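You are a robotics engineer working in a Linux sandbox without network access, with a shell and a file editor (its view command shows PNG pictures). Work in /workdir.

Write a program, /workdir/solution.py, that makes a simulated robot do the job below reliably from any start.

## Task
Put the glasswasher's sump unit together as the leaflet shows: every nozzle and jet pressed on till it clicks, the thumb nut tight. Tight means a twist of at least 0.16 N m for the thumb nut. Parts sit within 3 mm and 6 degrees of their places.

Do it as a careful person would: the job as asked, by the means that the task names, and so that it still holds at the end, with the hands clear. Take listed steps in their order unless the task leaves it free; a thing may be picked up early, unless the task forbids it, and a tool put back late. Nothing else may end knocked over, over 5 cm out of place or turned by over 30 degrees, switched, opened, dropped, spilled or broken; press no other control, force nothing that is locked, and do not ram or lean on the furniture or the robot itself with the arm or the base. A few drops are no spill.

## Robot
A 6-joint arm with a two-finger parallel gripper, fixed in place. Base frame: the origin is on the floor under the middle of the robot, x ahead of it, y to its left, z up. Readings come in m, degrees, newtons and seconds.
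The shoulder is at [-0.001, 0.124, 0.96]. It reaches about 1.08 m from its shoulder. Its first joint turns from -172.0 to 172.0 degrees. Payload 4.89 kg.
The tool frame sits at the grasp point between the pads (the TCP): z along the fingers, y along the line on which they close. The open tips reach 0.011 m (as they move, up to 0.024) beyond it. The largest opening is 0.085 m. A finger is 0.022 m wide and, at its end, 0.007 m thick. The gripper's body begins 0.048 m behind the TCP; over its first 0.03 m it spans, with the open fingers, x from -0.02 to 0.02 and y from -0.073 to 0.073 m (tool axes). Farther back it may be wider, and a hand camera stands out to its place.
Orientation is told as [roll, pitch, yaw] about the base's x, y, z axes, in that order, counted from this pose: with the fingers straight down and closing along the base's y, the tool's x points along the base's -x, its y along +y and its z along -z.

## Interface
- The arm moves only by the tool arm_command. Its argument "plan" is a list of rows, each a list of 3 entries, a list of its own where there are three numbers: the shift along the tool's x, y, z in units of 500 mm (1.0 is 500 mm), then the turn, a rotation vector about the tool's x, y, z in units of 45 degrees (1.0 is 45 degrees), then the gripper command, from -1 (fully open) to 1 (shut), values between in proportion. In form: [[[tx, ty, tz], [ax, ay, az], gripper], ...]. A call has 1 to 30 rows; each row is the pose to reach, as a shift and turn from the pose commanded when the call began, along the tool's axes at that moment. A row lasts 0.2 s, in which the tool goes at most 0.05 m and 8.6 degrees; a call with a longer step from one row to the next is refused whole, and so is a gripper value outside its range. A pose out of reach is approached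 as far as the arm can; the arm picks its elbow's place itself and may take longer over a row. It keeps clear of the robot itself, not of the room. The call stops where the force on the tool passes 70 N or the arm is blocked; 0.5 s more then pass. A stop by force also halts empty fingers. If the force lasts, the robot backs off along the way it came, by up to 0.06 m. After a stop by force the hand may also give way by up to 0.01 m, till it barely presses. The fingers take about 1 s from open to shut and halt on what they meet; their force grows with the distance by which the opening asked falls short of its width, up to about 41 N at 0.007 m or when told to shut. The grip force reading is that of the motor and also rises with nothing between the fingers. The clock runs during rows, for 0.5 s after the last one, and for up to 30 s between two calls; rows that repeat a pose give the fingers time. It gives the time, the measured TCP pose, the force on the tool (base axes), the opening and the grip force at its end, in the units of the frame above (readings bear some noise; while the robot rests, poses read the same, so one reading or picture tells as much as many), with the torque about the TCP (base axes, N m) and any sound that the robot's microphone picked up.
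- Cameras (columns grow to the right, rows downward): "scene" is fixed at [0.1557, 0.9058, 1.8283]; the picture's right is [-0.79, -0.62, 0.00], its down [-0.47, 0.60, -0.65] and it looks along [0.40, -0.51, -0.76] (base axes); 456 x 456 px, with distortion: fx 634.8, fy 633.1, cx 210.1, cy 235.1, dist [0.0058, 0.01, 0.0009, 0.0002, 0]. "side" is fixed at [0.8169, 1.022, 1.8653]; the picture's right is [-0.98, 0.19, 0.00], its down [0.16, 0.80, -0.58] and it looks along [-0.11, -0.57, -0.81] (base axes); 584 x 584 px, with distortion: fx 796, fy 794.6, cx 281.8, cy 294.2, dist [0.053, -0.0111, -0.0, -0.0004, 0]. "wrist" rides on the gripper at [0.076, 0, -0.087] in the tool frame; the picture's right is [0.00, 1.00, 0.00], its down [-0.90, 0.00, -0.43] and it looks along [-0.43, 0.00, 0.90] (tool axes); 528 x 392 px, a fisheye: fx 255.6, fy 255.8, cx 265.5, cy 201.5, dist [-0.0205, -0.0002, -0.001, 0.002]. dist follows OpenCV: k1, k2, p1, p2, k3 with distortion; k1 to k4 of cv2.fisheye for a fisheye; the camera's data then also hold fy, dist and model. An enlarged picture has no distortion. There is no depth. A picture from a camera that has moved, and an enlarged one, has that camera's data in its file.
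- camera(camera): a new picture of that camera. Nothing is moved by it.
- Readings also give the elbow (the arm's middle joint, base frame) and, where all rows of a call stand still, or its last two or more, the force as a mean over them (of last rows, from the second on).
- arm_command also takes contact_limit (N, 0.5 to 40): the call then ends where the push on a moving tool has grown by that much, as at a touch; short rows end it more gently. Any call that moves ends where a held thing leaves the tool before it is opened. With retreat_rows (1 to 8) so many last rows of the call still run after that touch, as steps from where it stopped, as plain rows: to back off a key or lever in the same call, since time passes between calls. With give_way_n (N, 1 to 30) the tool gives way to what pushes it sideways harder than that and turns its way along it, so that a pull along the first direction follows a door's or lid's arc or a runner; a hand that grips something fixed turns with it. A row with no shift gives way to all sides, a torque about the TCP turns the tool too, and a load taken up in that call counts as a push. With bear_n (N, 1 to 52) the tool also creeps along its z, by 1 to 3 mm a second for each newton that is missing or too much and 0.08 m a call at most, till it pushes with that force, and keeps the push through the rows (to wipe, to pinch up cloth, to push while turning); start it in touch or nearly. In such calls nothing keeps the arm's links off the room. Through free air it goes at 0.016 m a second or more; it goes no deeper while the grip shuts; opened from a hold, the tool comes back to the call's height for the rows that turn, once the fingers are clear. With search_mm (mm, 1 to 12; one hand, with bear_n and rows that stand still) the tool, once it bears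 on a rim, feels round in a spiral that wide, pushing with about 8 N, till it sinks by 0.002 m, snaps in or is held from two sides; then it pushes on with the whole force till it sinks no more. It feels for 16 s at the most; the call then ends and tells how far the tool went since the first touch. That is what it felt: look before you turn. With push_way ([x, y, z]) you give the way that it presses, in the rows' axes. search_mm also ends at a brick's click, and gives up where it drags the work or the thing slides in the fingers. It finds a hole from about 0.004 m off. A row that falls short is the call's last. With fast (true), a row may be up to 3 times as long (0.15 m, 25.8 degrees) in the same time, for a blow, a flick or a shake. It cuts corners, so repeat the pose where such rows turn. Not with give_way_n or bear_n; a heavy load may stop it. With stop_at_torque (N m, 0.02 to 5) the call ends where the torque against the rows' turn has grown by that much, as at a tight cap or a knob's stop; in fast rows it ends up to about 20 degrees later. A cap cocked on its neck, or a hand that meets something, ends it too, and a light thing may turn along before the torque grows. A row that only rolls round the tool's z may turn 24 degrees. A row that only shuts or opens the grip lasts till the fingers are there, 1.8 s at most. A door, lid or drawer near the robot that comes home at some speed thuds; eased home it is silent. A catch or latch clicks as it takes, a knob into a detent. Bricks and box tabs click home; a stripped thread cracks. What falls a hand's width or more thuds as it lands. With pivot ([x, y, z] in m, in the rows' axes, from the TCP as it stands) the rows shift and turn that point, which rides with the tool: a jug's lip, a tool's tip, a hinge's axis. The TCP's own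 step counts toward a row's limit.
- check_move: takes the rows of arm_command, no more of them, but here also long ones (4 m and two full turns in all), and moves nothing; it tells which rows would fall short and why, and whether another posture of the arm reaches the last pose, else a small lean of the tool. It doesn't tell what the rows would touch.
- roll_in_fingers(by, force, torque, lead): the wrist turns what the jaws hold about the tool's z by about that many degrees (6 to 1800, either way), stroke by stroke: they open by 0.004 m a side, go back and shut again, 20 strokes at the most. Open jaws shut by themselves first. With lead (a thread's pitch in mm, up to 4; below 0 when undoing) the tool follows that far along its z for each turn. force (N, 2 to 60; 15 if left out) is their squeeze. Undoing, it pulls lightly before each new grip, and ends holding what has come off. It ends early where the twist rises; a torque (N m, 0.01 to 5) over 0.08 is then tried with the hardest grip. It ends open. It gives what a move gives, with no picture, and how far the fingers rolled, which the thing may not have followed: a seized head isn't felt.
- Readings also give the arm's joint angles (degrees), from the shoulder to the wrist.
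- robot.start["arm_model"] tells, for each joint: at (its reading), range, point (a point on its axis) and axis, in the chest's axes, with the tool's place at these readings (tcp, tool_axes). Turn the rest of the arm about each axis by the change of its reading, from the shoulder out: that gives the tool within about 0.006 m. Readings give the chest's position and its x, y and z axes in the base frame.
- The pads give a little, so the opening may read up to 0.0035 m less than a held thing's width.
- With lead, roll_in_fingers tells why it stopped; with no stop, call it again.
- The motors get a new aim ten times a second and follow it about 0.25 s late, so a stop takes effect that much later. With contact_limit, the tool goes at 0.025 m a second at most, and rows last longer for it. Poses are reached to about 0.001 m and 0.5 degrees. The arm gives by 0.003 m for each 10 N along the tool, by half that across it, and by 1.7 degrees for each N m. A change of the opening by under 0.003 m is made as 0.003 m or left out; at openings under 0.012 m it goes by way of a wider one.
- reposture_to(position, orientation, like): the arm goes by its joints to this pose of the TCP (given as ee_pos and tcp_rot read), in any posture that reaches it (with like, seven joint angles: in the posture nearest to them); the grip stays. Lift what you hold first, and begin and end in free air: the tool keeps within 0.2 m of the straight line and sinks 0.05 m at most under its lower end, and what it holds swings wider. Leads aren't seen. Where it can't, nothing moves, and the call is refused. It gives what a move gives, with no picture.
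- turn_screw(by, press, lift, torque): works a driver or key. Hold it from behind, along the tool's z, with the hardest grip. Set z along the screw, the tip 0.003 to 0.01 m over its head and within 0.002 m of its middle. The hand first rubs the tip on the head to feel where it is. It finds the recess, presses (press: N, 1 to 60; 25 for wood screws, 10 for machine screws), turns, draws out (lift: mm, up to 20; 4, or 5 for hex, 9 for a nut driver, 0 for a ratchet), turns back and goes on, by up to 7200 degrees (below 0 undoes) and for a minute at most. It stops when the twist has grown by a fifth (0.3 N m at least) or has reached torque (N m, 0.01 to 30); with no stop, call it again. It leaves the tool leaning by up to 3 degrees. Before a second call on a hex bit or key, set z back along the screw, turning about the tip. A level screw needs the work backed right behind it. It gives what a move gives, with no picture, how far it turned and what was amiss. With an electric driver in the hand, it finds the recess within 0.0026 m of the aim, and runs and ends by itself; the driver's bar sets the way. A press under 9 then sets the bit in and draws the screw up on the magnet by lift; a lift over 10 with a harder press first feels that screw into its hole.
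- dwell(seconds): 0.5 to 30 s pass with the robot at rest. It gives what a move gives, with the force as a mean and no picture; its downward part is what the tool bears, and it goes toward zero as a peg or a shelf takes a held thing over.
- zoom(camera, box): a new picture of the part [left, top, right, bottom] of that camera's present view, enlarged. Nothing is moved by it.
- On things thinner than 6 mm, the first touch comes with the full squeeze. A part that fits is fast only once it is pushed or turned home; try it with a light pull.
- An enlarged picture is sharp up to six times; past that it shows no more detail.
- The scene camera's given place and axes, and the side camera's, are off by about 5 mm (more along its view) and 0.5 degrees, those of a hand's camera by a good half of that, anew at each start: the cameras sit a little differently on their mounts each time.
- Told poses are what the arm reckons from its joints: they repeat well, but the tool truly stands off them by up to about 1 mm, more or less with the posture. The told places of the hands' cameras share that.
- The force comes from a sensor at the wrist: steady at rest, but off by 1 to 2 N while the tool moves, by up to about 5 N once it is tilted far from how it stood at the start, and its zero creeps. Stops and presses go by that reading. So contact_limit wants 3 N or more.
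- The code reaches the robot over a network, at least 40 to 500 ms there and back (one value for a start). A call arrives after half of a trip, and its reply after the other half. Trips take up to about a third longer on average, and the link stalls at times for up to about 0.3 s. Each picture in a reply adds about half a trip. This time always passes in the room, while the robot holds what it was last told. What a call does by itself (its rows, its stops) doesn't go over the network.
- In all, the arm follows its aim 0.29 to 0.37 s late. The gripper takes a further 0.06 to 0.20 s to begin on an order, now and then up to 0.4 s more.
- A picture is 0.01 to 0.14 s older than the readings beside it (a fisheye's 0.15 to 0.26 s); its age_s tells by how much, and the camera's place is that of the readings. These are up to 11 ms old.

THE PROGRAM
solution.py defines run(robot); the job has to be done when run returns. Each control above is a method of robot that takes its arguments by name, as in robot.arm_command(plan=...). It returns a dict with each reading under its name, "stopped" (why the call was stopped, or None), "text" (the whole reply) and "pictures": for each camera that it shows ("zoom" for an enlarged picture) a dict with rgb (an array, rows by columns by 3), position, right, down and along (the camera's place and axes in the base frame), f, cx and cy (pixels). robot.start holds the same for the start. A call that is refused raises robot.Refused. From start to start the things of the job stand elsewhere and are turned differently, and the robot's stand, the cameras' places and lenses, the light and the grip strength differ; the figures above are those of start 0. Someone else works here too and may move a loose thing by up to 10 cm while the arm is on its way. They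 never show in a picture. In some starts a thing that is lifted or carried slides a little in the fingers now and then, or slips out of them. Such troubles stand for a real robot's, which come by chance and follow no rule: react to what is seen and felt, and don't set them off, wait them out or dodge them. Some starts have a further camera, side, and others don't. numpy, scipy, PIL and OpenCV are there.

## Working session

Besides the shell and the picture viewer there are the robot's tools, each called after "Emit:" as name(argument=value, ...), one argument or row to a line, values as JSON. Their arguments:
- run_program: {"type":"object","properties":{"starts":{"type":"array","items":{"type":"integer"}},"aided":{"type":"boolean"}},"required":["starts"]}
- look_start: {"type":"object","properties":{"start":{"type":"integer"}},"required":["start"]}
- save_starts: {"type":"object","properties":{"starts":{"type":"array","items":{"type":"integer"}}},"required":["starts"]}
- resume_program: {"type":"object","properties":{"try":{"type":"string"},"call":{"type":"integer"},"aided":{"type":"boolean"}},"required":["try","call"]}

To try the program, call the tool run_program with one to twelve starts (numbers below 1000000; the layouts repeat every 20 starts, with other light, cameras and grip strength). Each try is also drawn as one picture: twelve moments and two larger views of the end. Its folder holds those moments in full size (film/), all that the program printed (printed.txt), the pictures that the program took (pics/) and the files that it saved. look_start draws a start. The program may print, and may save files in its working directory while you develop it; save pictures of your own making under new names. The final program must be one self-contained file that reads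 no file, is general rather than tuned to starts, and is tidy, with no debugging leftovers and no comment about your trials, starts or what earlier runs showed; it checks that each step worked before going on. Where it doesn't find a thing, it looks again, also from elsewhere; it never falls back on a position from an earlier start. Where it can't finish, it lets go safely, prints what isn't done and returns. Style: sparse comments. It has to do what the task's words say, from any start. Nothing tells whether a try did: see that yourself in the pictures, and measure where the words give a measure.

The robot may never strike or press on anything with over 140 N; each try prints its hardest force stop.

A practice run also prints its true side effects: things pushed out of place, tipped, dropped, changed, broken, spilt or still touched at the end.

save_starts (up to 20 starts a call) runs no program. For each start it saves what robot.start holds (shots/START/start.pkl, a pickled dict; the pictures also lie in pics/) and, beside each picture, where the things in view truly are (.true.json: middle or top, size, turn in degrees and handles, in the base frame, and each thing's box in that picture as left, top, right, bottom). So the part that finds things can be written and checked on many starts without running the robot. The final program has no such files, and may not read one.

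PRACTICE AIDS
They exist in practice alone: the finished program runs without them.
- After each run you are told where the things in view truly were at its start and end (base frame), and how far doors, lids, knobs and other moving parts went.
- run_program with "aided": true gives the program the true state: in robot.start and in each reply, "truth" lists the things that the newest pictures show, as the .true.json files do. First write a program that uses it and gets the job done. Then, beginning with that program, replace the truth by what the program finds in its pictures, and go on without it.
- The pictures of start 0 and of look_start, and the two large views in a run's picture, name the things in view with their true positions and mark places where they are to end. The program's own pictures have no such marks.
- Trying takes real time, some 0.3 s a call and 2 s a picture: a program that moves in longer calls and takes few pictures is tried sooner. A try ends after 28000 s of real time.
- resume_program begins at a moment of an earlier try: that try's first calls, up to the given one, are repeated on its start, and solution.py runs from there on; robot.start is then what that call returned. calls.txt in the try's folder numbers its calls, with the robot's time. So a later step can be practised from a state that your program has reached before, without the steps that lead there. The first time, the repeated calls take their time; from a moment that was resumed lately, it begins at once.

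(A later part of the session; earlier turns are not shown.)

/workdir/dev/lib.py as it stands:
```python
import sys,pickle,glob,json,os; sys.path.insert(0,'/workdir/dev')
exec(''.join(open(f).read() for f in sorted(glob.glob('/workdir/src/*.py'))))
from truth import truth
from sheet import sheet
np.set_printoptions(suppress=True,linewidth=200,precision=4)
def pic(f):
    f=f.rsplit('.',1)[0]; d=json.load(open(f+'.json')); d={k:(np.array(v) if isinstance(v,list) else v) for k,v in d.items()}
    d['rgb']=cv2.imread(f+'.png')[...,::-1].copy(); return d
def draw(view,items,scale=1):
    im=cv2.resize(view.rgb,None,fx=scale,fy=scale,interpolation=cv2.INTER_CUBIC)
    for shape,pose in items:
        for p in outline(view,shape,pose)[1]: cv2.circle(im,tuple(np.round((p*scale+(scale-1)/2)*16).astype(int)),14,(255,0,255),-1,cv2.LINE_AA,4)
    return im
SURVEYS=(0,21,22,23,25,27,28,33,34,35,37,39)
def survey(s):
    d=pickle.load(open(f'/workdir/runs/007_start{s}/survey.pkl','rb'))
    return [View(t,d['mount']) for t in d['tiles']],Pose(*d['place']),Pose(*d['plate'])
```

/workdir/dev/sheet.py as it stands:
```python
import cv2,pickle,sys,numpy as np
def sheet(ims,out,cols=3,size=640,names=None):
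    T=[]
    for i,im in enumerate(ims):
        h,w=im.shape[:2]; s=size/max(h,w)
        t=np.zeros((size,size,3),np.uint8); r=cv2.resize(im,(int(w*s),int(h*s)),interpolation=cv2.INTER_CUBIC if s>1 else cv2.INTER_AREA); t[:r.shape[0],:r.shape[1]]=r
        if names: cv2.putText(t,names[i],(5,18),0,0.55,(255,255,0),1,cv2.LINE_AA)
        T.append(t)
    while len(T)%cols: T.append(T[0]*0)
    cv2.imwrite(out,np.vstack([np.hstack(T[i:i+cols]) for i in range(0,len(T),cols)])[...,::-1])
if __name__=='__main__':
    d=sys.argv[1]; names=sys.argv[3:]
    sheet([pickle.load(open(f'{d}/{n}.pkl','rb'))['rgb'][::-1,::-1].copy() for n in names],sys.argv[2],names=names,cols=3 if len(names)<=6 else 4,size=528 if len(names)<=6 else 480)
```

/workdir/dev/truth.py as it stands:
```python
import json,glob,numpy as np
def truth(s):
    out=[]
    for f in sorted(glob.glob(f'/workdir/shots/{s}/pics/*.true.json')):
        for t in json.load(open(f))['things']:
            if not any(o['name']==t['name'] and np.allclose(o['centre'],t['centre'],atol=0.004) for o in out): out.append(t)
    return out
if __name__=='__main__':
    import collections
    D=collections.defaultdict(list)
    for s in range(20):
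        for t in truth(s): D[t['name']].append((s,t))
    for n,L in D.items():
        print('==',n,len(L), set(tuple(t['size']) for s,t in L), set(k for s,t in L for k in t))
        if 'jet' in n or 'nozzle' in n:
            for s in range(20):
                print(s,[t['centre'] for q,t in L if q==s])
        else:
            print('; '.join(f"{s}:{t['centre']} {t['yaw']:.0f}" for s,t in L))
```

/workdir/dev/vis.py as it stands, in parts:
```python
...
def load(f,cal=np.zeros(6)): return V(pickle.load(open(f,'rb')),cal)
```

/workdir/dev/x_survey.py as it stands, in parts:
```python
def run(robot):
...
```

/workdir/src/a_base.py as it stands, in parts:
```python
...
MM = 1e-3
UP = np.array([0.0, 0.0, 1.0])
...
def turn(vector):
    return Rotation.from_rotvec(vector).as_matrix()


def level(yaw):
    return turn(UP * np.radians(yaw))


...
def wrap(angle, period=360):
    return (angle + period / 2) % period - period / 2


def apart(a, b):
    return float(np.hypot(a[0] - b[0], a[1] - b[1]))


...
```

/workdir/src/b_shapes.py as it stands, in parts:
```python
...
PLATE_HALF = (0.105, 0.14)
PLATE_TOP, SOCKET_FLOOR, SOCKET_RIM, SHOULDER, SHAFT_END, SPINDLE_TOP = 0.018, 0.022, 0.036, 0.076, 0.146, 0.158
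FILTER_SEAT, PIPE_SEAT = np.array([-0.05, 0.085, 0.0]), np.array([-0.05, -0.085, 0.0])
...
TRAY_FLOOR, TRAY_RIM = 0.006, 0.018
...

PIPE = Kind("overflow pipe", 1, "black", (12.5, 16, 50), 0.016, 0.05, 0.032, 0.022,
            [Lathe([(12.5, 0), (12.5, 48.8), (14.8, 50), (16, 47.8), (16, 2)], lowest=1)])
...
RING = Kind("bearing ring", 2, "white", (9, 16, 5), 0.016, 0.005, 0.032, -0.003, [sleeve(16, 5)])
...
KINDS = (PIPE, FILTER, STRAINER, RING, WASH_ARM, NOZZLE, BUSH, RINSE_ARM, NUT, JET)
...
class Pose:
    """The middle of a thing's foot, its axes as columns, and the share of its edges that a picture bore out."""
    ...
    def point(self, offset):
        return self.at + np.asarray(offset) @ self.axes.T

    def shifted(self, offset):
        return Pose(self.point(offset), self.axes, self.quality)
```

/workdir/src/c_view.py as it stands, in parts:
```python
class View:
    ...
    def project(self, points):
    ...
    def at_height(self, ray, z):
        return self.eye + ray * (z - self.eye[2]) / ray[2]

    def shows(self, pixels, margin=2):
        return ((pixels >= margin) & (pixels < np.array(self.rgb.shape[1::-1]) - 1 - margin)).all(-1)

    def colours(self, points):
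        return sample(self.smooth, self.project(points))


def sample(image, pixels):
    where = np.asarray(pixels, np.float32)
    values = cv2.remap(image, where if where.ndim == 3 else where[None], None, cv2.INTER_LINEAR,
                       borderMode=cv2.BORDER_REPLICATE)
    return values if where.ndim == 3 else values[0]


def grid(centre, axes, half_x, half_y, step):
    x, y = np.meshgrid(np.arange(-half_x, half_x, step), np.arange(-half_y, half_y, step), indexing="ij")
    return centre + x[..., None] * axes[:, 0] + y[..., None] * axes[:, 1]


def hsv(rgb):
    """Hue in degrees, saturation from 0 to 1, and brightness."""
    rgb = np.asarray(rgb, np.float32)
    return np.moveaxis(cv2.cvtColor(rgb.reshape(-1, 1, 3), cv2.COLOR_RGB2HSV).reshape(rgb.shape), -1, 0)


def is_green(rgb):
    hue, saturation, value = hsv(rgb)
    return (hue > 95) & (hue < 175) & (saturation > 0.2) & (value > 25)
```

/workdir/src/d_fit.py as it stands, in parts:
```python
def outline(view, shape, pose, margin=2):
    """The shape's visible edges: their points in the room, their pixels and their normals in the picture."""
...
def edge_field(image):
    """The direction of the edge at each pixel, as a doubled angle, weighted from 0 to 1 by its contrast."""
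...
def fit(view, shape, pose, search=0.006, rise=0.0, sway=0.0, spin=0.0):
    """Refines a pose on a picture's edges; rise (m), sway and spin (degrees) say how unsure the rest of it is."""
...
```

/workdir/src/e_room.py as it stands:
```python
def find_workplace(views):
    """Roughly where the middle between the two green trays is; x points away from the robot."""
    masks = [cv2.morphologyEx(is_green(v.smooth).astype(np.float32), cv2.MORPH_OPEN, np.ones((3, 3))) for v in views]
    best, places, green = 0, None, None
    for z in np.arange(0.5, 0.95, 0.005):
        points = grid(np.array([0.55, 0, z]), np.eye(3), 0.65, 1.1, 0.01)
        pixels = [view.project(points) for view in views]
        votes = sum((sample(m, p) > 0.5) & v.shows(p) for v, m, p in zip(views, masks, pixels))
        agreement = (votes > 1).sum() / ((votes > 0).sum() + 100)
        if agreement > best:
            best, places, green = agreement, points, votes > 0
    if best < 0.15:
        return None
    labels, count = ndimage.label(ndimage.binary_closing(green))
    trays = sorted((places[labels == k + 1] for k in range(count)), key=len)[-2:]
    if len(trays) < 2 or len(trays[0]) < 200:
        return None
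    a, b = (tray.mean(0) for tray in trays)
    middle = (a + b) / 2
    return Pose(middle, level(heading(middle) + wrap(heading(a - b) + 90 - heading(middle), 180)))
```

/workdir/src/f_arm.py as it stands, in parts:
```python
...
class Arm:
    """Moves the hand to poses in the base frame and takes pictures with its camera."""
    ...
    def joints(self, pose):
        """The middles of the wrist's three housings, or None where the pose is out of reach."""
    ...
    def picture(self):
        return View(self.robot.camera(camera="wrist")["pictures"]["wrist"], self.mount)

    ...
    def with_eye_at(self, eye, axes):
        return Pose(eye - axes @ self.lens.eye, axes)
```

View /workdir/dev/a.png

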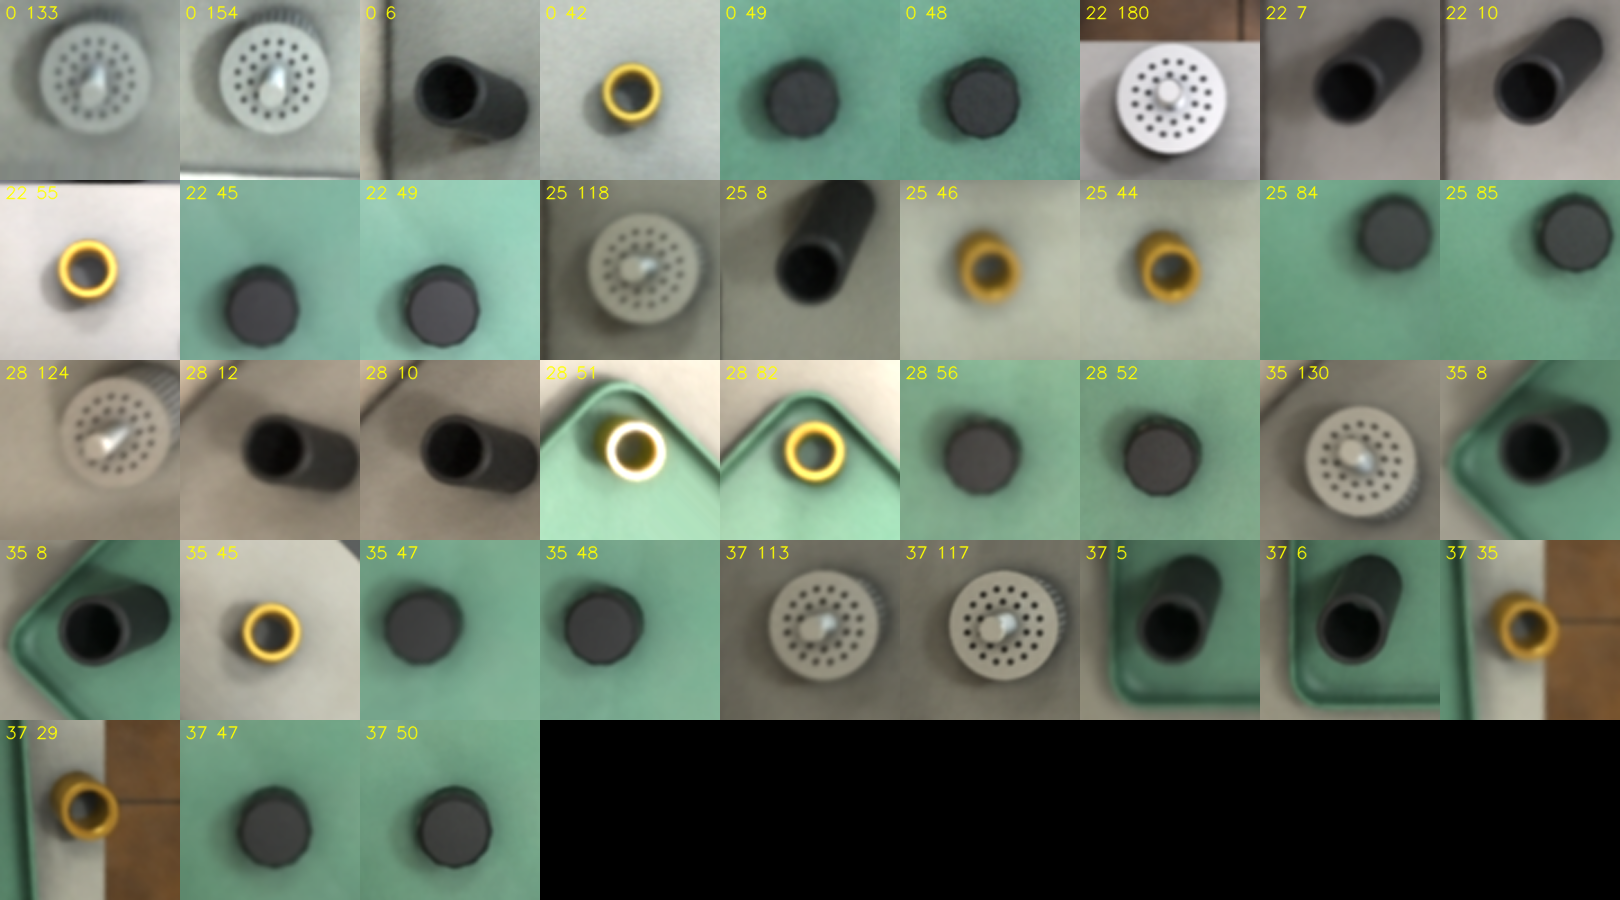

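```bash
cd /workdir && sed -i 's/"black", (12.5, 16, 50)/"pitch", (0, 12.5, 50)/' src/b_shapes.py && cat > src/e_spot.py <<'E'


class TopView:
    """The part of a picture within radius of a point, as seen from straight above with pixels of 1 mm."""

    def __init__(self, view, around, radius):
        self.view = view
        self.points = grid(around + UP * 0.02, np.eye(3), radius + 0.03, radius + 0.03, MM)
        pixels = view.project(self.points)
        flat, shown = sample(view.smooth, pixels), view.shows(pixels)
        self.inside = shown & (np.linalg.norm((self.points - around)[..., :2], axis=2) < radius)
        self.field = edge_field(flat)
        hue, saturation, value = hsv(flat)
        shade = value / (cv2.medianBlur(value.astype(np.uint8), 91) + 1.0)
        plain = saturation < np.where(is_green(flat), 0.24, 0.3)
        lines = np.ones((1, 7)), np.ones((7, 1)), np.eye(5), np.eye(5)[::-1]
        dots = value < 0.9 * np.min([cv2.morphologyEx(value, cv2.MORPH_CLOSE, np.uint8(line)) for line in lines], 0)
        yellow = (np.abs(hue - 47) < 15) & (saturation > 0.42)
        paints = {"pitch": shade < 0.27,
                  "black": (shade > 0.27) & (shade < 0.68) & (saturation * value < 18),
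                  "white": plain & (shade > 1.15),
                  "grey": plain & (shade > 0.7),
                  "dotted": plain & ndimage.binary_dilation(dots, iterations=5),
                  "blue": (np.abs(hue - 215) < 22) & (saturation > 0.4),
                  "yellow": yellow,
                  "brass": ndimage.binary_dilation(yellow, iterations=4, mask=value > 235),
                  "red": (np.abs(wrap(hue - 2)) < 14) & (saturation > 0.38)}
        self.paints = {colour: np.float32(mask & shown) for colour, mask in paints.items()}

    def faces(self, kind):
        """Rays to where the picture has a round face of the kind's size and colour, each with its score."""
        inner, outer, height = kind.face
        depth = self.view.eye[2] - self.points[0, 0, 2]
        y, x = np.mgrid[-32:33, -32:33] * (depth + 0.017 - height * MM) / depth
        r, angle = np.hypot(x, y), np.arctan2(y, x)
        face = np.float32((r >= inner) & (r < outer - 0.5))
        rims = sum(np.exp(-0.5 * (r - rim) ** 2) for rim in (inner, outer) if rim)
        roundness = sum(cv2.filter2D(self.field[..., k], -1, rims * wave(2 * angle) / rims.sum())
                        for k, wave in enumerate((np.cos, np.sin)))
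        painted = cv2.filter2D(self.paints[kind.colour], -1, face / face.sum())
        score = (roundness + 0.3 * painted) * (painted > 0.5) * self.inside
        peaks = (score > 0.33) & (score == cv2.dilate(score, np.ones((int(3 * outer),) * 2)))
        best = np.argsort(-score[peaks])[:kind.count + 3]
        return zip(self.points[peaks][best] - self.view.eye, score[peaks][best])


def bar_axes(view, kind, at):
    """Which way an arm with its hub at that place points, or None where no bar leaves the hub."""
    angles = np.radians(np.arange(0, 180, 0.5))[:, None, None]
    along = np.concatenate([np.cos(angles), np.sin(angles), 0 * angles], 2)
    spine = at + UP * (kind.height - 0.006) + along * np.outer([-1, 1], np.arange(0.028, 0.12, 0.004)).reshape(-1, 1)
    left, right, inner_left, inner_right = (np.log(view.colours(spine + np.cross(UP, along) * kind.radius * k) + 15)
                                            for k in (0.8, -0.8, 0.25, -0.25))
    contrast = np.minimum(np.linalg.norm(inner_left - left, axis=2), np.linalg.norm(inner_right - right, axis=2))
    contrast -= np.linalg.norm(inner_left - inner_right, axis=2)
    score = np.mean(np.clip(contrast / 0.2, 0, 1) * view.shows(view.project(spine)), 1)
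    score = ndimage.gaussian_filter1d(score, 2, mode="wrap")
    return level(score.argmax() / 2) if score.max() > 0.3 else None


@dataclass(eq=False)
class Part:
    kind: Kind
    pose: Pose
    score: float = 0.0

    def top(self):
        return self.pose.point(UP * self.kind.height)

    def blocks(self):
        radius, height = self.kind.radius, self.kind.height
        hub = Block(self.pose, (radius, radius), height, radius)
        if not self.kind.pegs:
            return [hub]
        return [hub, Block(self.pose, (self.kind.pegs[-1] * MM + 0.02, 0.6 * radius), height - 0.006)]


def strongest(parts, position):
    """Of the parts that claim the same position, the ones that are seen best."""
    kept = []
    for part in sorted(parts, key=lambda part: -part.score):
        if all(apart(position(part), position(other)) > 0.7 * (part.kind.radius + other.kind.radius) for other in kept):
            kept.append(part)
    return kept


def spot(view, room, around, radius):
    """The loose parts that stand upright within radius of a point on the table."""
    top, found = TopView(view, around, radius), []
    for kind in KINDS:
        rise = UP * kind.face[2] * MM
        for ray, score in top.faces(kind):
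            floor = room.floor(view.at_height(ray, room.table + rise[2] + TRAY_FLOOR / 2), kind)
            at = view.at_height(ray, floor + rise[2]) - rise
            axes = bar_axes(view, kind, at) if kind.pegs else np.eye(3)
            rim = grid(at + rise, np.eye(3), kind.radius, kind.radius, 1.99 * kind.radius)
            if axes is not None and room.is_open(at) and view.shows(view.project(rim)).all():
                pose = fit(view, kind.shape, Pose(at, axes), 0.004, spin=2 if kind.pegs else 0)
                if pose.quality > 0.55:
                    found.append(Part(kind, pose, pose.quality + score + 0.4 * bool(kind.pegs)))
    return strongest(found, lambda part: view.at_height(part.top() - view.eye, room.table))
E
cat >> src/e_room.py <<'E'


@dataclass(eq=False)
class Block:
    """An obstacle: a prism on a rounded rectangle, or only a wall of that thickness along its outline."""
    pose: Pose
    half: tuple
    height: float
    rounding: float = 0.0
    wall: float = 0.0

    def outside(self, points):
        beyond = np.abs((points - self.pose.at) @ self.pose.axes[:, :2]) - self.half + self.rounding
        return np.linalg.norm(np.maximum(beyond, 0), axis=-1) + np.minimum(beyond.max(-1), 0) - self.rounding

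    def distance(self, points):
        aside = self.outside(points)
        if self.wall:
            aside = np.abs(aside + self.wall / 2) - self.wall / 2
        above = (points - self.pose.at) @ self.pose.axes[:, 2] - self.height
        return np.hypot(np.maximum(aside, 0), np.maximum(above, 0)) + np.minimum(np.maximum(aside, above), 0)


def blend(views, points, feature):
    """The mean of a feature of the colours at those points, over the views that show them."""
    pixels = [view.project(points) for view in views]
    shown = [view.shows(p, 12) for view, p in zip(views, pixels)]
    total = sum(feature(sample(view.smooth, p)) * mask for view, p, mask in zip(views, pixels, shown))
    return total / np.maximum(sum(shown), 1)


def find_trays(views, place):
    points = grid(place.point(UP * TRAY_RIM), place.axes, 0.3, 0.6, 0.002)
    green = ndimage.binary_opening(blend(views, points, is_green) > 0.49)
    labels, count = ndimage.label(ndimage.binary_closing(green, iterations=2))
    trays = []
    for patch in (points[labels == k + 1] for k in range(count)):
        if len(patch) > 5000:
            middle, size, yaw = cv2.minAreaRect(np.float32(patch[:, :2]))
            pose = Pose(np.array([*middle, place.at[2]]), level(yaw))
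            trays.append(Block(pose, np.divide(size, 2), TRAY_RIM, 0.018, 0.005))
    return trays


def find_walls(views, place):
    """Walls beside the trays, known by the long dark seam where they meet the table."""
    def seam(colours):
        value = ndimage.uniform_filter1d(np.log(colours.max(2) + 10), 9, axis=0)
        depth = np.minimum(np.roll(value, 5, 1), np.roll(value, -5, 1)) - value
        return np.clip(depth / 0.2, 0, 1) * (np.roll(hsv(colours)[1], 8, 1) < 0.3)

    walls = []
    for side in (-1, 1):
        axes = place.axes * [side, side, 1]
        points = grid(place.point([0, side * 0.57, 0]), axes, 0.19, 0.15, 0.002)
        marks = blend(views, points, seam)
        lines = []
        for yaw in np.arange(-8, 8, 0.25):
            out = (points - place.at) @ (level(yaw) @ axes[:, 1])
            votes, bins = np.histogram(out, np.arange(0.44, 0.7, 0.002), weights=marks / len(marks))
            lines.append((votes.max(), bins[votes.argmax()], yaw))
        votes, out, yaw = max(lines)
        if votes > 0.5:
            walls.append(Block(Pose(place.at, level(yaw) @ axes, votes).shifted([0, out + 1, 0]), (3, 1), 3))
    return walls


def find_leaflet(views, place):
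    """The leaflet, a bright sheet that leans back behind the plate, with all that is under it."""
    edge = np.linspace(-1, 1, 24)[:, None] * [0, LEAFLET_HALF[1], 0]
    flank = np.linspace(0.01, 0.15, 8)[:, None] * [1, 0, 0]
    border = np.vstack([edge, edge[0] + flank, edge[-1] + flank])
    inward = np.repeat([[1, 0, 0], [0, 1, 0], [0, -1, 0]], [24, 8, 8], 0)
    feet = grid(place.point([0.27, -0.02, 0]), place.axes, 0.11, 0.13, 0.005).reshape(-1, 1, 3)
    greys = [np.log(cv2.GaussianBlur(view.smooth.min(2), (0, 0), 2) + 10) for view in views]
    best = Pose(place.at, place.axes, -np.inf)
    for yaw in np.arange(-16, 17, 2):
        axes = level(yaw) @ place.axes @ turn([0, -np.radians(LEAFLET_SLOPE), 0])
        total, count = 0, 0
        for view, grey in zip(views, greys):
            inner, outer = (view.project(feet + (border + k * inward) @ axes.T) for k in (0.005, -0.008))
            shown = view.shows(inner) & view.shows(outer)
            total += np.clip((sample(grey, inner) - sample(grey, outer)) / 0.25, -1, 1) * shown
            count += shown
        score = (total / np.maximum(count, 1)).mean(1)
        if score.max() > best.quality:
            best = Pose(feet[score.argmax(), 0], axes, score.max())
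    return [Block(best.shifted([LEAFLET_HALF[0], 0, 0]), LEAFLET_HALF, 0.005)] if best.quality > 0.4 else []


class Room:
    """What stands on and around the table."""

    def __init__(self, views, place, plate):
        self.table, self.plate = plate.at[2], plate
        self.trays = find_trays(views, place)
        self.fences = find_walls(views, place) + find_leaflet(views, place)

    def slab(self):
        return Block(self.plate, PLATE_HALF, PLATE_TOP, 0.015)

    def floor(self, at, kind):
        """The height at which a loose part stands there; the rings lie on rails."""
        if self.slab().outside(at) < 0:
            return self.table + PLATE_TOP
        if any(tray.outside(at) < 0 for tray in self.trays):
            return self.table + (RAIL_TOP if kind is RING else TRAY_FLOOR)
        return self.table

    def is_open(self, at):
        taken = [self.plate.point(seat) for seat in (FILTER_SEAT, PIPE_SEAT, np.zeros(3))]
        return all(apart(at, place) > 0.028 for place in taken) and all(f.distance(at) > 0 for f in self.fences)
E
sed -i 's/^TRAY_FLOOR, TRAY_RIM = .*/TRAY_FLOOR, TRAY_RIM, RAIL_TOP = 0.006, 0.018, 0.014\nLEAFLET_HALF, LEAFLET_SLOPE = (0.15, 0.21), 52/' src/b_shapes.py
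cat > dev/t.py <<'E'
from lib import *
import collections,time
ims=[]
for s in SURVEYS:
    tiles,place,plate=survey(s); tr=truth(s%20); t0=time.time()
    room=Room(tiles,place,plate); t1=time.time()
    parts=[]
    for i,v in enumerate(tiles):
        parts+=spot(v,room,place.point([(-0.07,0.17)[i%2],(i//2-1)*0.35,0.0]),0.28)
    parts=strongest(parts,lambda p:p.pose.at)
    print(s,round(t1-t0,1),round(time.time()-t1,1),[np.round(t.half,3) for t in room.trays],[round(float(f.pose.quality),2) for f in room.fences],' '.join(k.name.split()[-1]+':'+','.join(f'{p.score:.2f}' for p in parts if p.kind is k)+('!!!' if sum(p.kind is k for p in parts)!=k.count else '') for k in KINDS))
    P=grid(place.at,place.axes,0.4,0.65,0.002); M=np.zeros(P.shape,np.uint8)
    for i in (3,1,5,0,4,2):
        v=tiles[i]; m=v.shows(v.project(P)); M[m]=v.colours(P)[m]
    for b in room.fences+room.trays+[room.slab()]+[b for p in parts for b in p.blocks()]:
        M[np.abs(b.distance(P)-0.002)<0.0011]=(255,0,255)
    ims.append(M[::-1,::-1][:340])
cv2.imwrite('dev/a.png',np.vstack([np.hstack(ims[i:i+3]) for i in range(0,12,3)])[...,::-1])
E
python3 dev/t.py
```

```text
0 2.4 10.8 [array([0.149, 0.117]), array([0.118, 0.149])] [1.0, 0.91] pipe:1.97 filter:1.97 strainer:1.72 ring:2.02,2.01 arm:2.27 nozzle:1.83,1.82,1.75,1.74 bush:1.93 arm:2.20 nut:1.88 jet:1.91,1.79,1.74,1.72
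21 2.6 11.6 [array([0.118, 0.148]), array([0.149, 0.117])] [1.1, 0.95] pipe:1.98 filter:1.93 strainer:1.76 ring:2.04,2.03 arm:2.30 nozzle:1.83,1.82,1.77,1.74 bush:1.95 arm:2.24 nut:1.91 jet:1.82,1.79,1.73,1.71
22 2.4 9.8 [array([0.116, 0.148]), array([0.148, 0.117])] [1.0, 0.88] pipe:2.01 filter:1.96 strainer:1.66 ring:2.04,2.01 arm:2.30 nozzle:1.97,1.89,1.89,1.88 bush:1.96 arm:2.25 nut:1.85 jet:1.91,1.79,1.74!!!
23 2.4 9.6 [array([0.148, 0.116]), array([0.117, 0.149])] [1.0, 0.8] pipe:1.97 filter:1.95 strainer:1.81 ring:2.04,2.03 arm:2.31 nozzle:1.95,1.87,1.84,1.81 bush:1.65 arm:2.24 nut:1.91 jet:1.80,1.79,1.77,1.74
25 2.4 10.3 [array([0.148, 0.117]), array([0.117, 0.148])] [1.0, 0.93] pipe:1.82 filter:1.87 strainer:1.70 ring:1.99,1.96 arm:2.17 nozzle:1.86,1.77,1.76,1.63 bush:1.94 arm:2.21 nut:1.86 jet:1.82,1.80,1.79,1.77
27 2.4 10.8 [array([0.116, 0.149]), array([0.149, 0.118])] [1.04, 0.86] pipe:2.06 filter:1.94 strainer:1.76 ring:2.04,2.01 arm:2.33 nozzle:1.93,1.90,1.87,1.82 bush:1.99 arm:2.23 nut:1.98 jet:1.93,1.84,1.72,1.71
28 2.6 9.8 [array([0.116, 0.147]), array([0.116, 0.147])] [1.0, 0.95] pipe:2.02 filter:1.92 strainer:1.57 ring:2.01,1.94 arm:2.25 nozzle:1.83,1.80,1.79,1.79 bush:2.01 arm:2.19 nut:1.84 jet:1.77,1.74,1.73,1.68
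33 2.7 9.9 [array([0.148, 0.116]), array([0.117, 0.148])] [1.0, 0.94] pipe:1.78 filter:1.89 strainer:1.69 ring:2.00,2.00 arm:2.27 nozzle:1.86,1.85,1.82,1.71 bush:1.99 arm:2.22 nut:1.85 jet:1.81,1.80,1.74,1.63
34 2.5 9.5 [array([0.116, 0.148]), array([0.117, 0.149])] [1.0, 0.94] pipe:1.90 filter:1.94 strainer:1.61 ring:2.07,2.05 arm:2.33 nozzle:1.92,1.90,1.90,1.86 bush:1.99 arm:2.29 nut:1.82 jet:1.87,1.82,1.81,1.80
35 2.6 10.4 [array([0.116, 0.148]), array([0.117, 0.148])] [1.0, 0.76] pipe:1.93 filter:1.95 strainer:1.80 ring:2.01,2.01 arm:2.29 nozzle:1.91,1.86,1.82,1.80 bush:1.98 arm:2.21 nut:1.91 jet:1.81,1.77,1.74,1.62
37 2.3 9.9 [array([0.148, 0.116]), array([0.148, 0.117])] [1.0, 0.87] pipe:1.97 filter:1.96 strainer:1.84 ring:2.08,2.04 arm:2.32 nozzle:1.94,1.90,1.88,1.88 bush:1.89 arm:2.26 nut:1.93 jet:1.84,1.83,1.82,1.79
39 2.5 10.1 [array([0.117, 0.148]), array([0.117, 0.148])] [1.0, 0.85] pipe:2.04 filter:1.98 strainer:1.83 ring:2.06,2.05 arm:2.32 nozzle:1.89,1.85,1.82,1.81 bush:1.94 arm:2.24 nut:1.98 jet:1.89,1.84,1.79,1.75
```

View /workdir/dev/a.png

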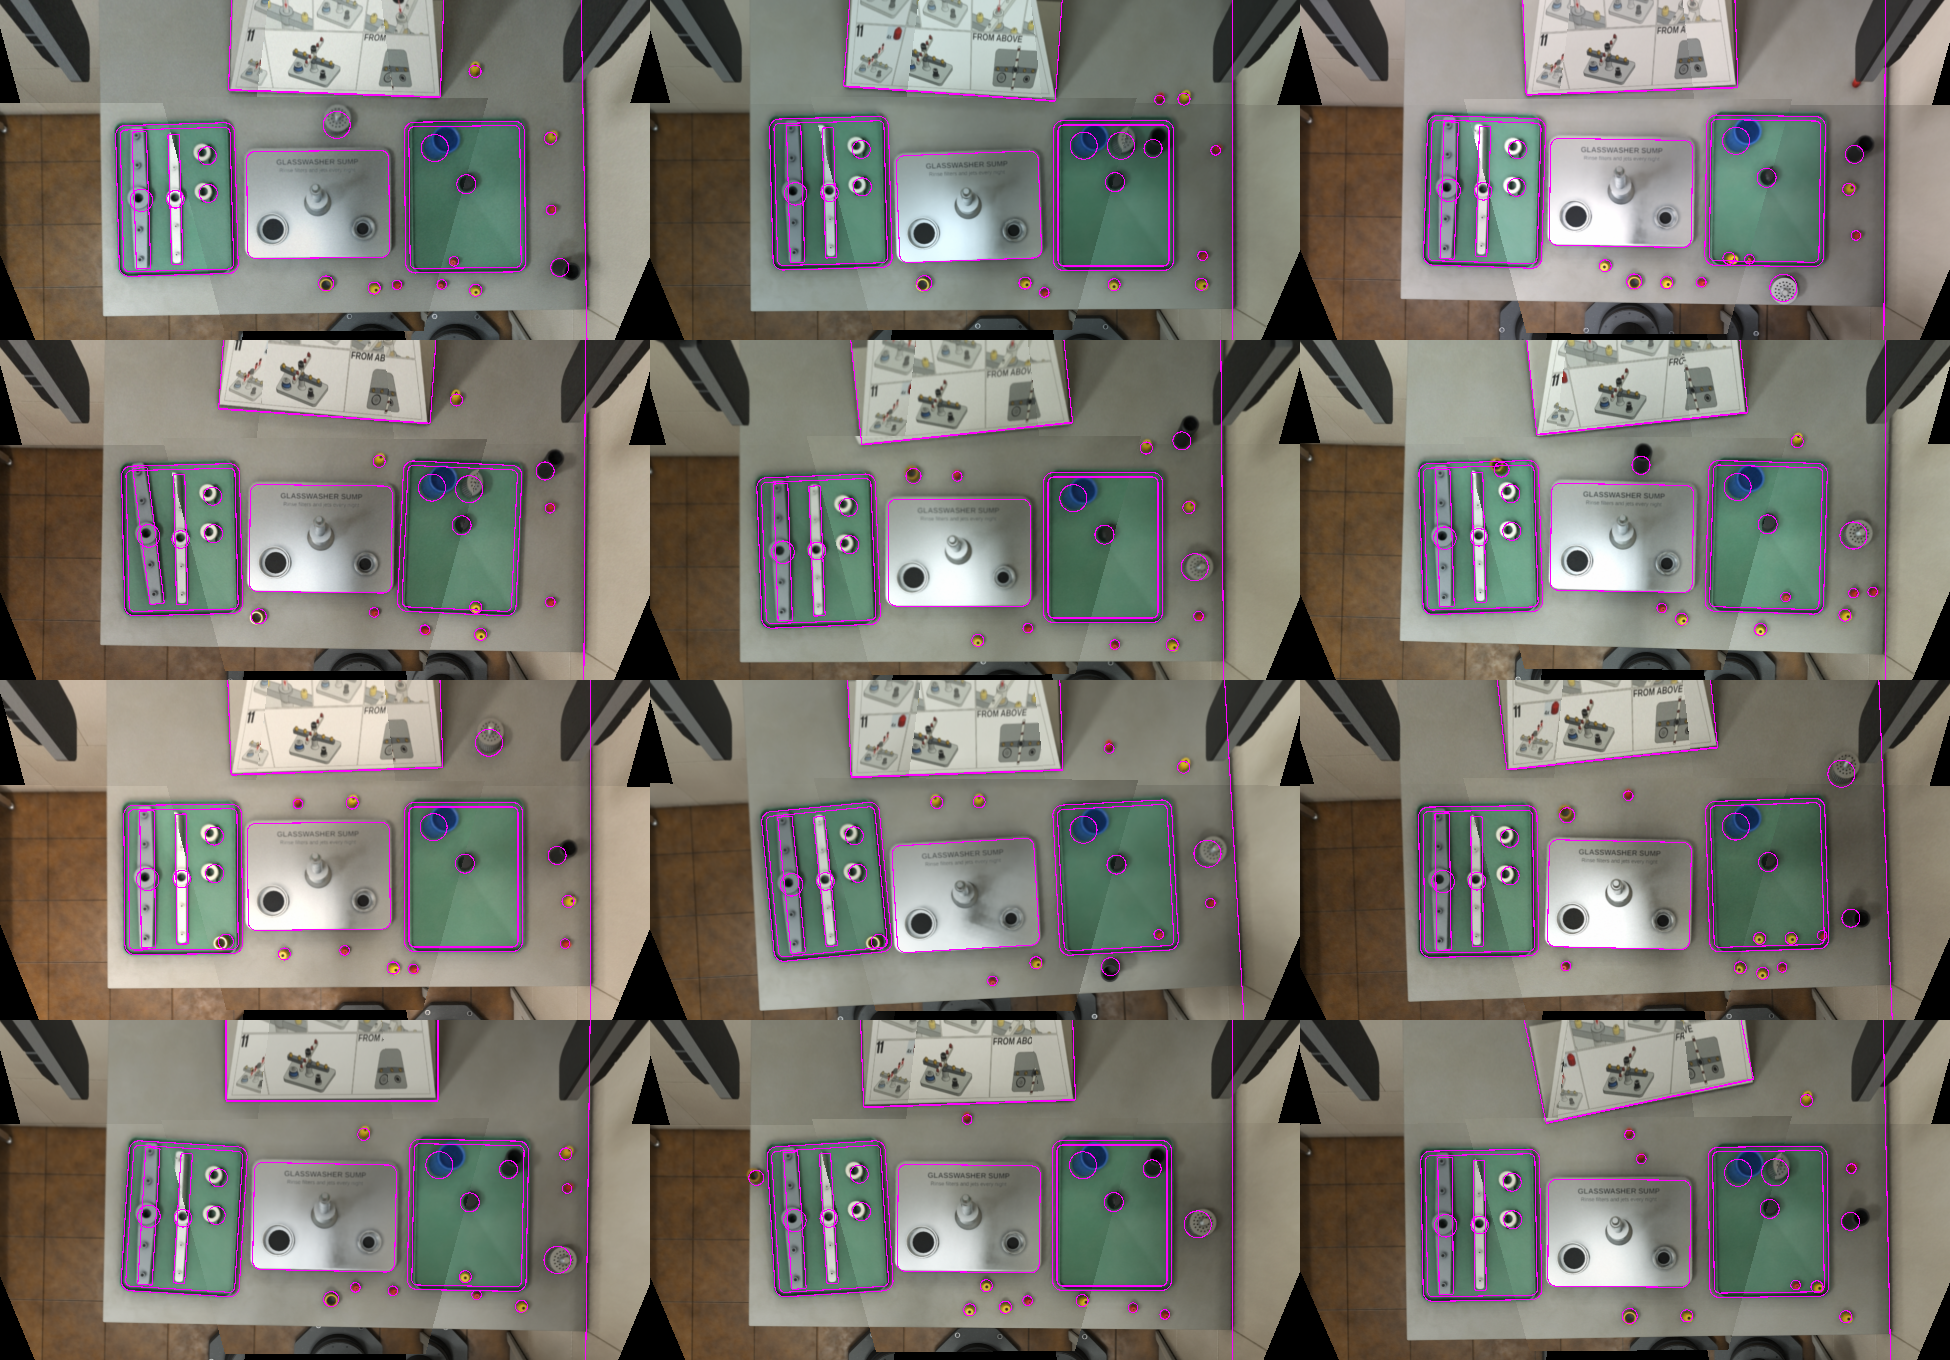

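```bash
cd /workdir && cp dev/t.py dev/t_survey.py && cat > dev/t.py <<'E'
from lib import *
import cProfile,pstats
tiles,place,plate=survey(37)
room=Room(tiles,place,plate)
def f():
    for i,v in enumerate(tiles): spot(v,room,place.point([(-0.07,0.17)[i%2],(i//2-1)*0.35,0.0]),0.28)
cProfile.run('f()','/tmp/p'); pstats.Stats('/tmp/p').sort_stats('tottime').print_stats(8)
for s in (0,22,27,37):
  tiles,place,plate=survey(s)
  for z in (0.0,0.006,0.010,0.014,0.018):
    out=[]
    for i in (0,2):
        y=np.arange(-0.44,-0.15,0.0005); P=place.point(np.c_[0*y-0.03,y,0*y+z]); c=tiles[i].colours(P); g=(c[:,1]-c[:,0])/(c[:,1]+5)>0.2
        out.append((y[g].min().round(4),y[g].max().round(4)))
    print(s,z,np.array(out).ravel(),[((tiles[i].eye-place.at)@place.axes)[1:].round(2) for i in (0,2)])
E
python3 dev/t.py | grep -v '^$'
```

```text
Sun Jan  3 00:27:01 2027    /tmp/p
         563886 function calls (563878 primitive calls) in 9.837 seconds
   Ordered by: internal time
   List reduced from 248 to 8 due to restriction <8>
   ncalls  tottime  percall  cumtime  percall filename:lineno(function)
      180    4.733    0.026    4.733    0.026 {filter2D}
     9655    1.078    0.000    1.078    0.000 {method 'reduce' of 'numpy.ufunc' objects}
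      539    0.407    0.001    0.863    0.002 <string>:67(edges)
     2777    0.382    0.000    0.385    0.000 <string>:187(project)
       98    0.357    0.004    0.357    0.004 {GaussianBlur}
       55    0.309    0.006    1.357    0.025 <string>:245(edge_field)
       60    0.172    0.003    5.108    0.085 <string>:525(faces)
     1064    0.167    0.000    0.167    0.000 {remap}
0 0.0 [-0.4035 -0.166  -0.44   -0.171 ] [array([-0.28,  0.44]), array([0.  , 0.44])]
0 0.006 [-0.402  -0.168  -0.44   -0.1685] [array([-0.28,  0.44]), array([0.  , 0.44])]
0 0.01 [-0.401 -0.169 -0.44  -0.167] [array([-0.28,  0.44]), array([0.  , 0.44])]
0 0.014 [-0.3995 -0.17   -0.44   -0.1655] [array([-0.28,  0.44]), array([0.  , 0.44])]
0 0.018 [-0.3985 -0.171  -0.44   -0.1635] [array([-0.28,  0.44]), array([0.  , 0.44])]
22 0.0 [-0.401  -0.1655 -0.44   -0.171 ] [array([-0.28,  0.44]), array([-0.  ,  0.44])]
22 0.006 [-0.3995 -0.1675 -0.44   -0.1685] [array([-0.28,  0.44]), array([-0.  ,  0.44])]
22 0.01 [-0.3985 -0.1685 -0.44   -0.167 ] [array([-0.28,  0.44]), array([-0.  ,  0.44])]
22 0.014 [-0.3975 -0.1695 -0.44   -0.1655] [array([-0.28,  0.44]), array([-0.  ,  0.44])]
22 0.018 [-0.3965 -0.1705 -0.44   -0.164 ] [array([-0.28,  0.44]), array([-0.  ,  0.44])]
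27 0.0 [-0.4035 -0.1665 -0.44   -0.1735] [array([-0.28,  0.44]), array([0.  , 0.44])]
27 0.006 [-0.4015 -0.168  -0.44   -0.1715] [array([-0.28,  0.44]), array([0.  , 0.44])]
27 0.01 [-0.4005 -0.169  -0.44   -0.1695] [array([-0.28,  0.44]), array([0.  , 0.44])]
27 0.014 [-0.3995 -0.17   -0.44   -0.168 ] [array([-0.28,  0.44]), array([0.  , 0.44])]
27 0.018 [-0.3985 -0.1715 -0.44   -0.1665] [array([-0.28,  0.44]), array([0.  , 0.44])]
37 0.0 [-0.396  -0.16   -0.44   -0.1655] [array([-0.28,  0.44]), array([0.  , 0.44])]
37 0.006 [-0.3945 -0.1615 -0.44   -0.1635] [array([-0.28,  0.44]), array([0.  , 0.44])]
37 0.01 [-0.3935 -0.1625 -0.44   -0.162 ] [array([-0.28,  0.44]), array([0.  , 0.44])]
37 0.014 [-0.3925 -0.164  -0.44   -0.1605] [array([-0.28,  0.44]), array([0.  , 0.44])]
37 0.018 [-0.3915 -0.165  -0.44   -0.159 ] [array([-0.28,  0.44]), array([0.  , 0.44])]
```

```bash
cd /workdir && tail -5 runs/007_start34/calls.txt | cut -c1-400; cat > dev/t.py <<'E'
from lib import *
class R: pass
for s in SURVEYS:
    tiles,place,plate=survey(s); r=R(); r.start=pickle.load(open(f'shots/{s%20}/start.pkl','rb')); arm=Arm(r)
    v=tiles[4]; axes=v.told.T@arm.lens.axes; p=arm.with_eye_at(np.array(v.picture['position']),axes)
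    j=arm.joints(p)
    print(s,((v.picture['position']-place.at)@place.axes).round(3),p.at.round(3),None if j is None else round(np.linalg.norm(j[2]-arm.base)/(arm.upper_arm+arm.forearm),3),place.at.round(2))
print(r.start['arm_model']); print(r.start.keys()); print(arm.hand_length,arm.upper_arm,arm.forearm)
E
python3 dev/t.py
```

```text
27 34.4 s zoom
28 34.5 s zoom
29 36.8 s arm_command
30 36.8 s zoom
31 36.9 s zoom
0 [-0.07   0.281  0.44 ] [0.686 0.509 1.074] 0.861 [0.68 0.23 0.72]
21 [-0.071  0.28   0.439] [0.726 0.406 1.07 ] 0.829 [0.72 0.13 0.72]
22 [-0.07   0.28   0.439] [0.556 0.307 1.072] 0.608 [0.55 0.03 0.72]
23 [-0.07   0.28   0.439] [0.618 0.457 1.072] 0.763 [0.62 0.18 0.72]
25 [-0.071  0.28   0.439] [0.7   0.434 1.072] 0.822 [0.69 0.15 0.72]
27 [-0.07   0.281  0.439] [0.612 0.409 1.072] 0.723 [0.61 0.13 0.72]
28 [-0.07   0.28   0.439] [ 0.877 -0.212  1.072] 0.903 [ 0.67 -0.41  0.72]
33 [-0.07  0.28  0.44] [0.607 0.209 1.072] 0.61 [ 0.59 -0.07  0.72]
34 [-0.072  0.25   0.438] [0.79  0.431 1.071] 0.906 [0.78 0.18 0.72]
35 [-0.07   0.281  0.44 ] [ 0.692 -0.175  1.073] 0.687 [ 0.49 -0.37  0.72]
37 [-0.07  0.28  0.44] [0.669 0.303 1.073] 0.715 [0.67 0.02 0.72]
39 [-0.07  0.28  0.44] [ 0.82  -0.091  1.072] 0.812 [ 0.61 -0.28  0.72]
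{'at': [-19.83, -14.18, 0.0, 123.83, 109.74, 90.0, -19.78], 'range': [[-170.0, 170.0], [-95.0, 112.0], [0.0, 0.0], [2.0, 164.0], [-66.0, 273.0], [-170.0, 170.0], [-175.0, 175.0]], 'point': [[0.06, 0.0, 0.0], [0.1068, 0.1298, 0.0], [0.1068, 0.1298, 0.0], [-0.0355, 0.0419, 0.4121], [0.3117, -0.0834, 0.2802], [0.3548, 0.0361, 0.2802], [0.449, 0.0021, 0.1803]], 'axis': [[0.0, 0.0, 1.0], [0.3393, 0.9407, 0.0], [0.0, 0.0, 0.0], [0.3393, 0.9407, 0.0], [-0.3393, -0.9407, 0.0], [-0.9407, 0.3393, -0.0014], [0.0013, -0.0005, -1.0]], 'slides': [False, False, False, False, False, False, False], 'tcp': [0.4492, 0.0021, 0.0383], 'tool_axes': [[-1.0, 0.0009, -0.0013], [0.0009, 1.0, -0.0005], [0.0013, -0.0005, -1.0]]}
dict_keys(['stopped', 'text', 'time_s', 'ee_pos', 'tcp_rot', 'contact_force', 'moment', 'gripper_width', 'grip_force', 'joint angles', 'elbow', 'chest position', 'chest axes', 'pictures', 'arm_model'])
0.14200014084500057 0.42503775830584917 0.39198447954181387
```

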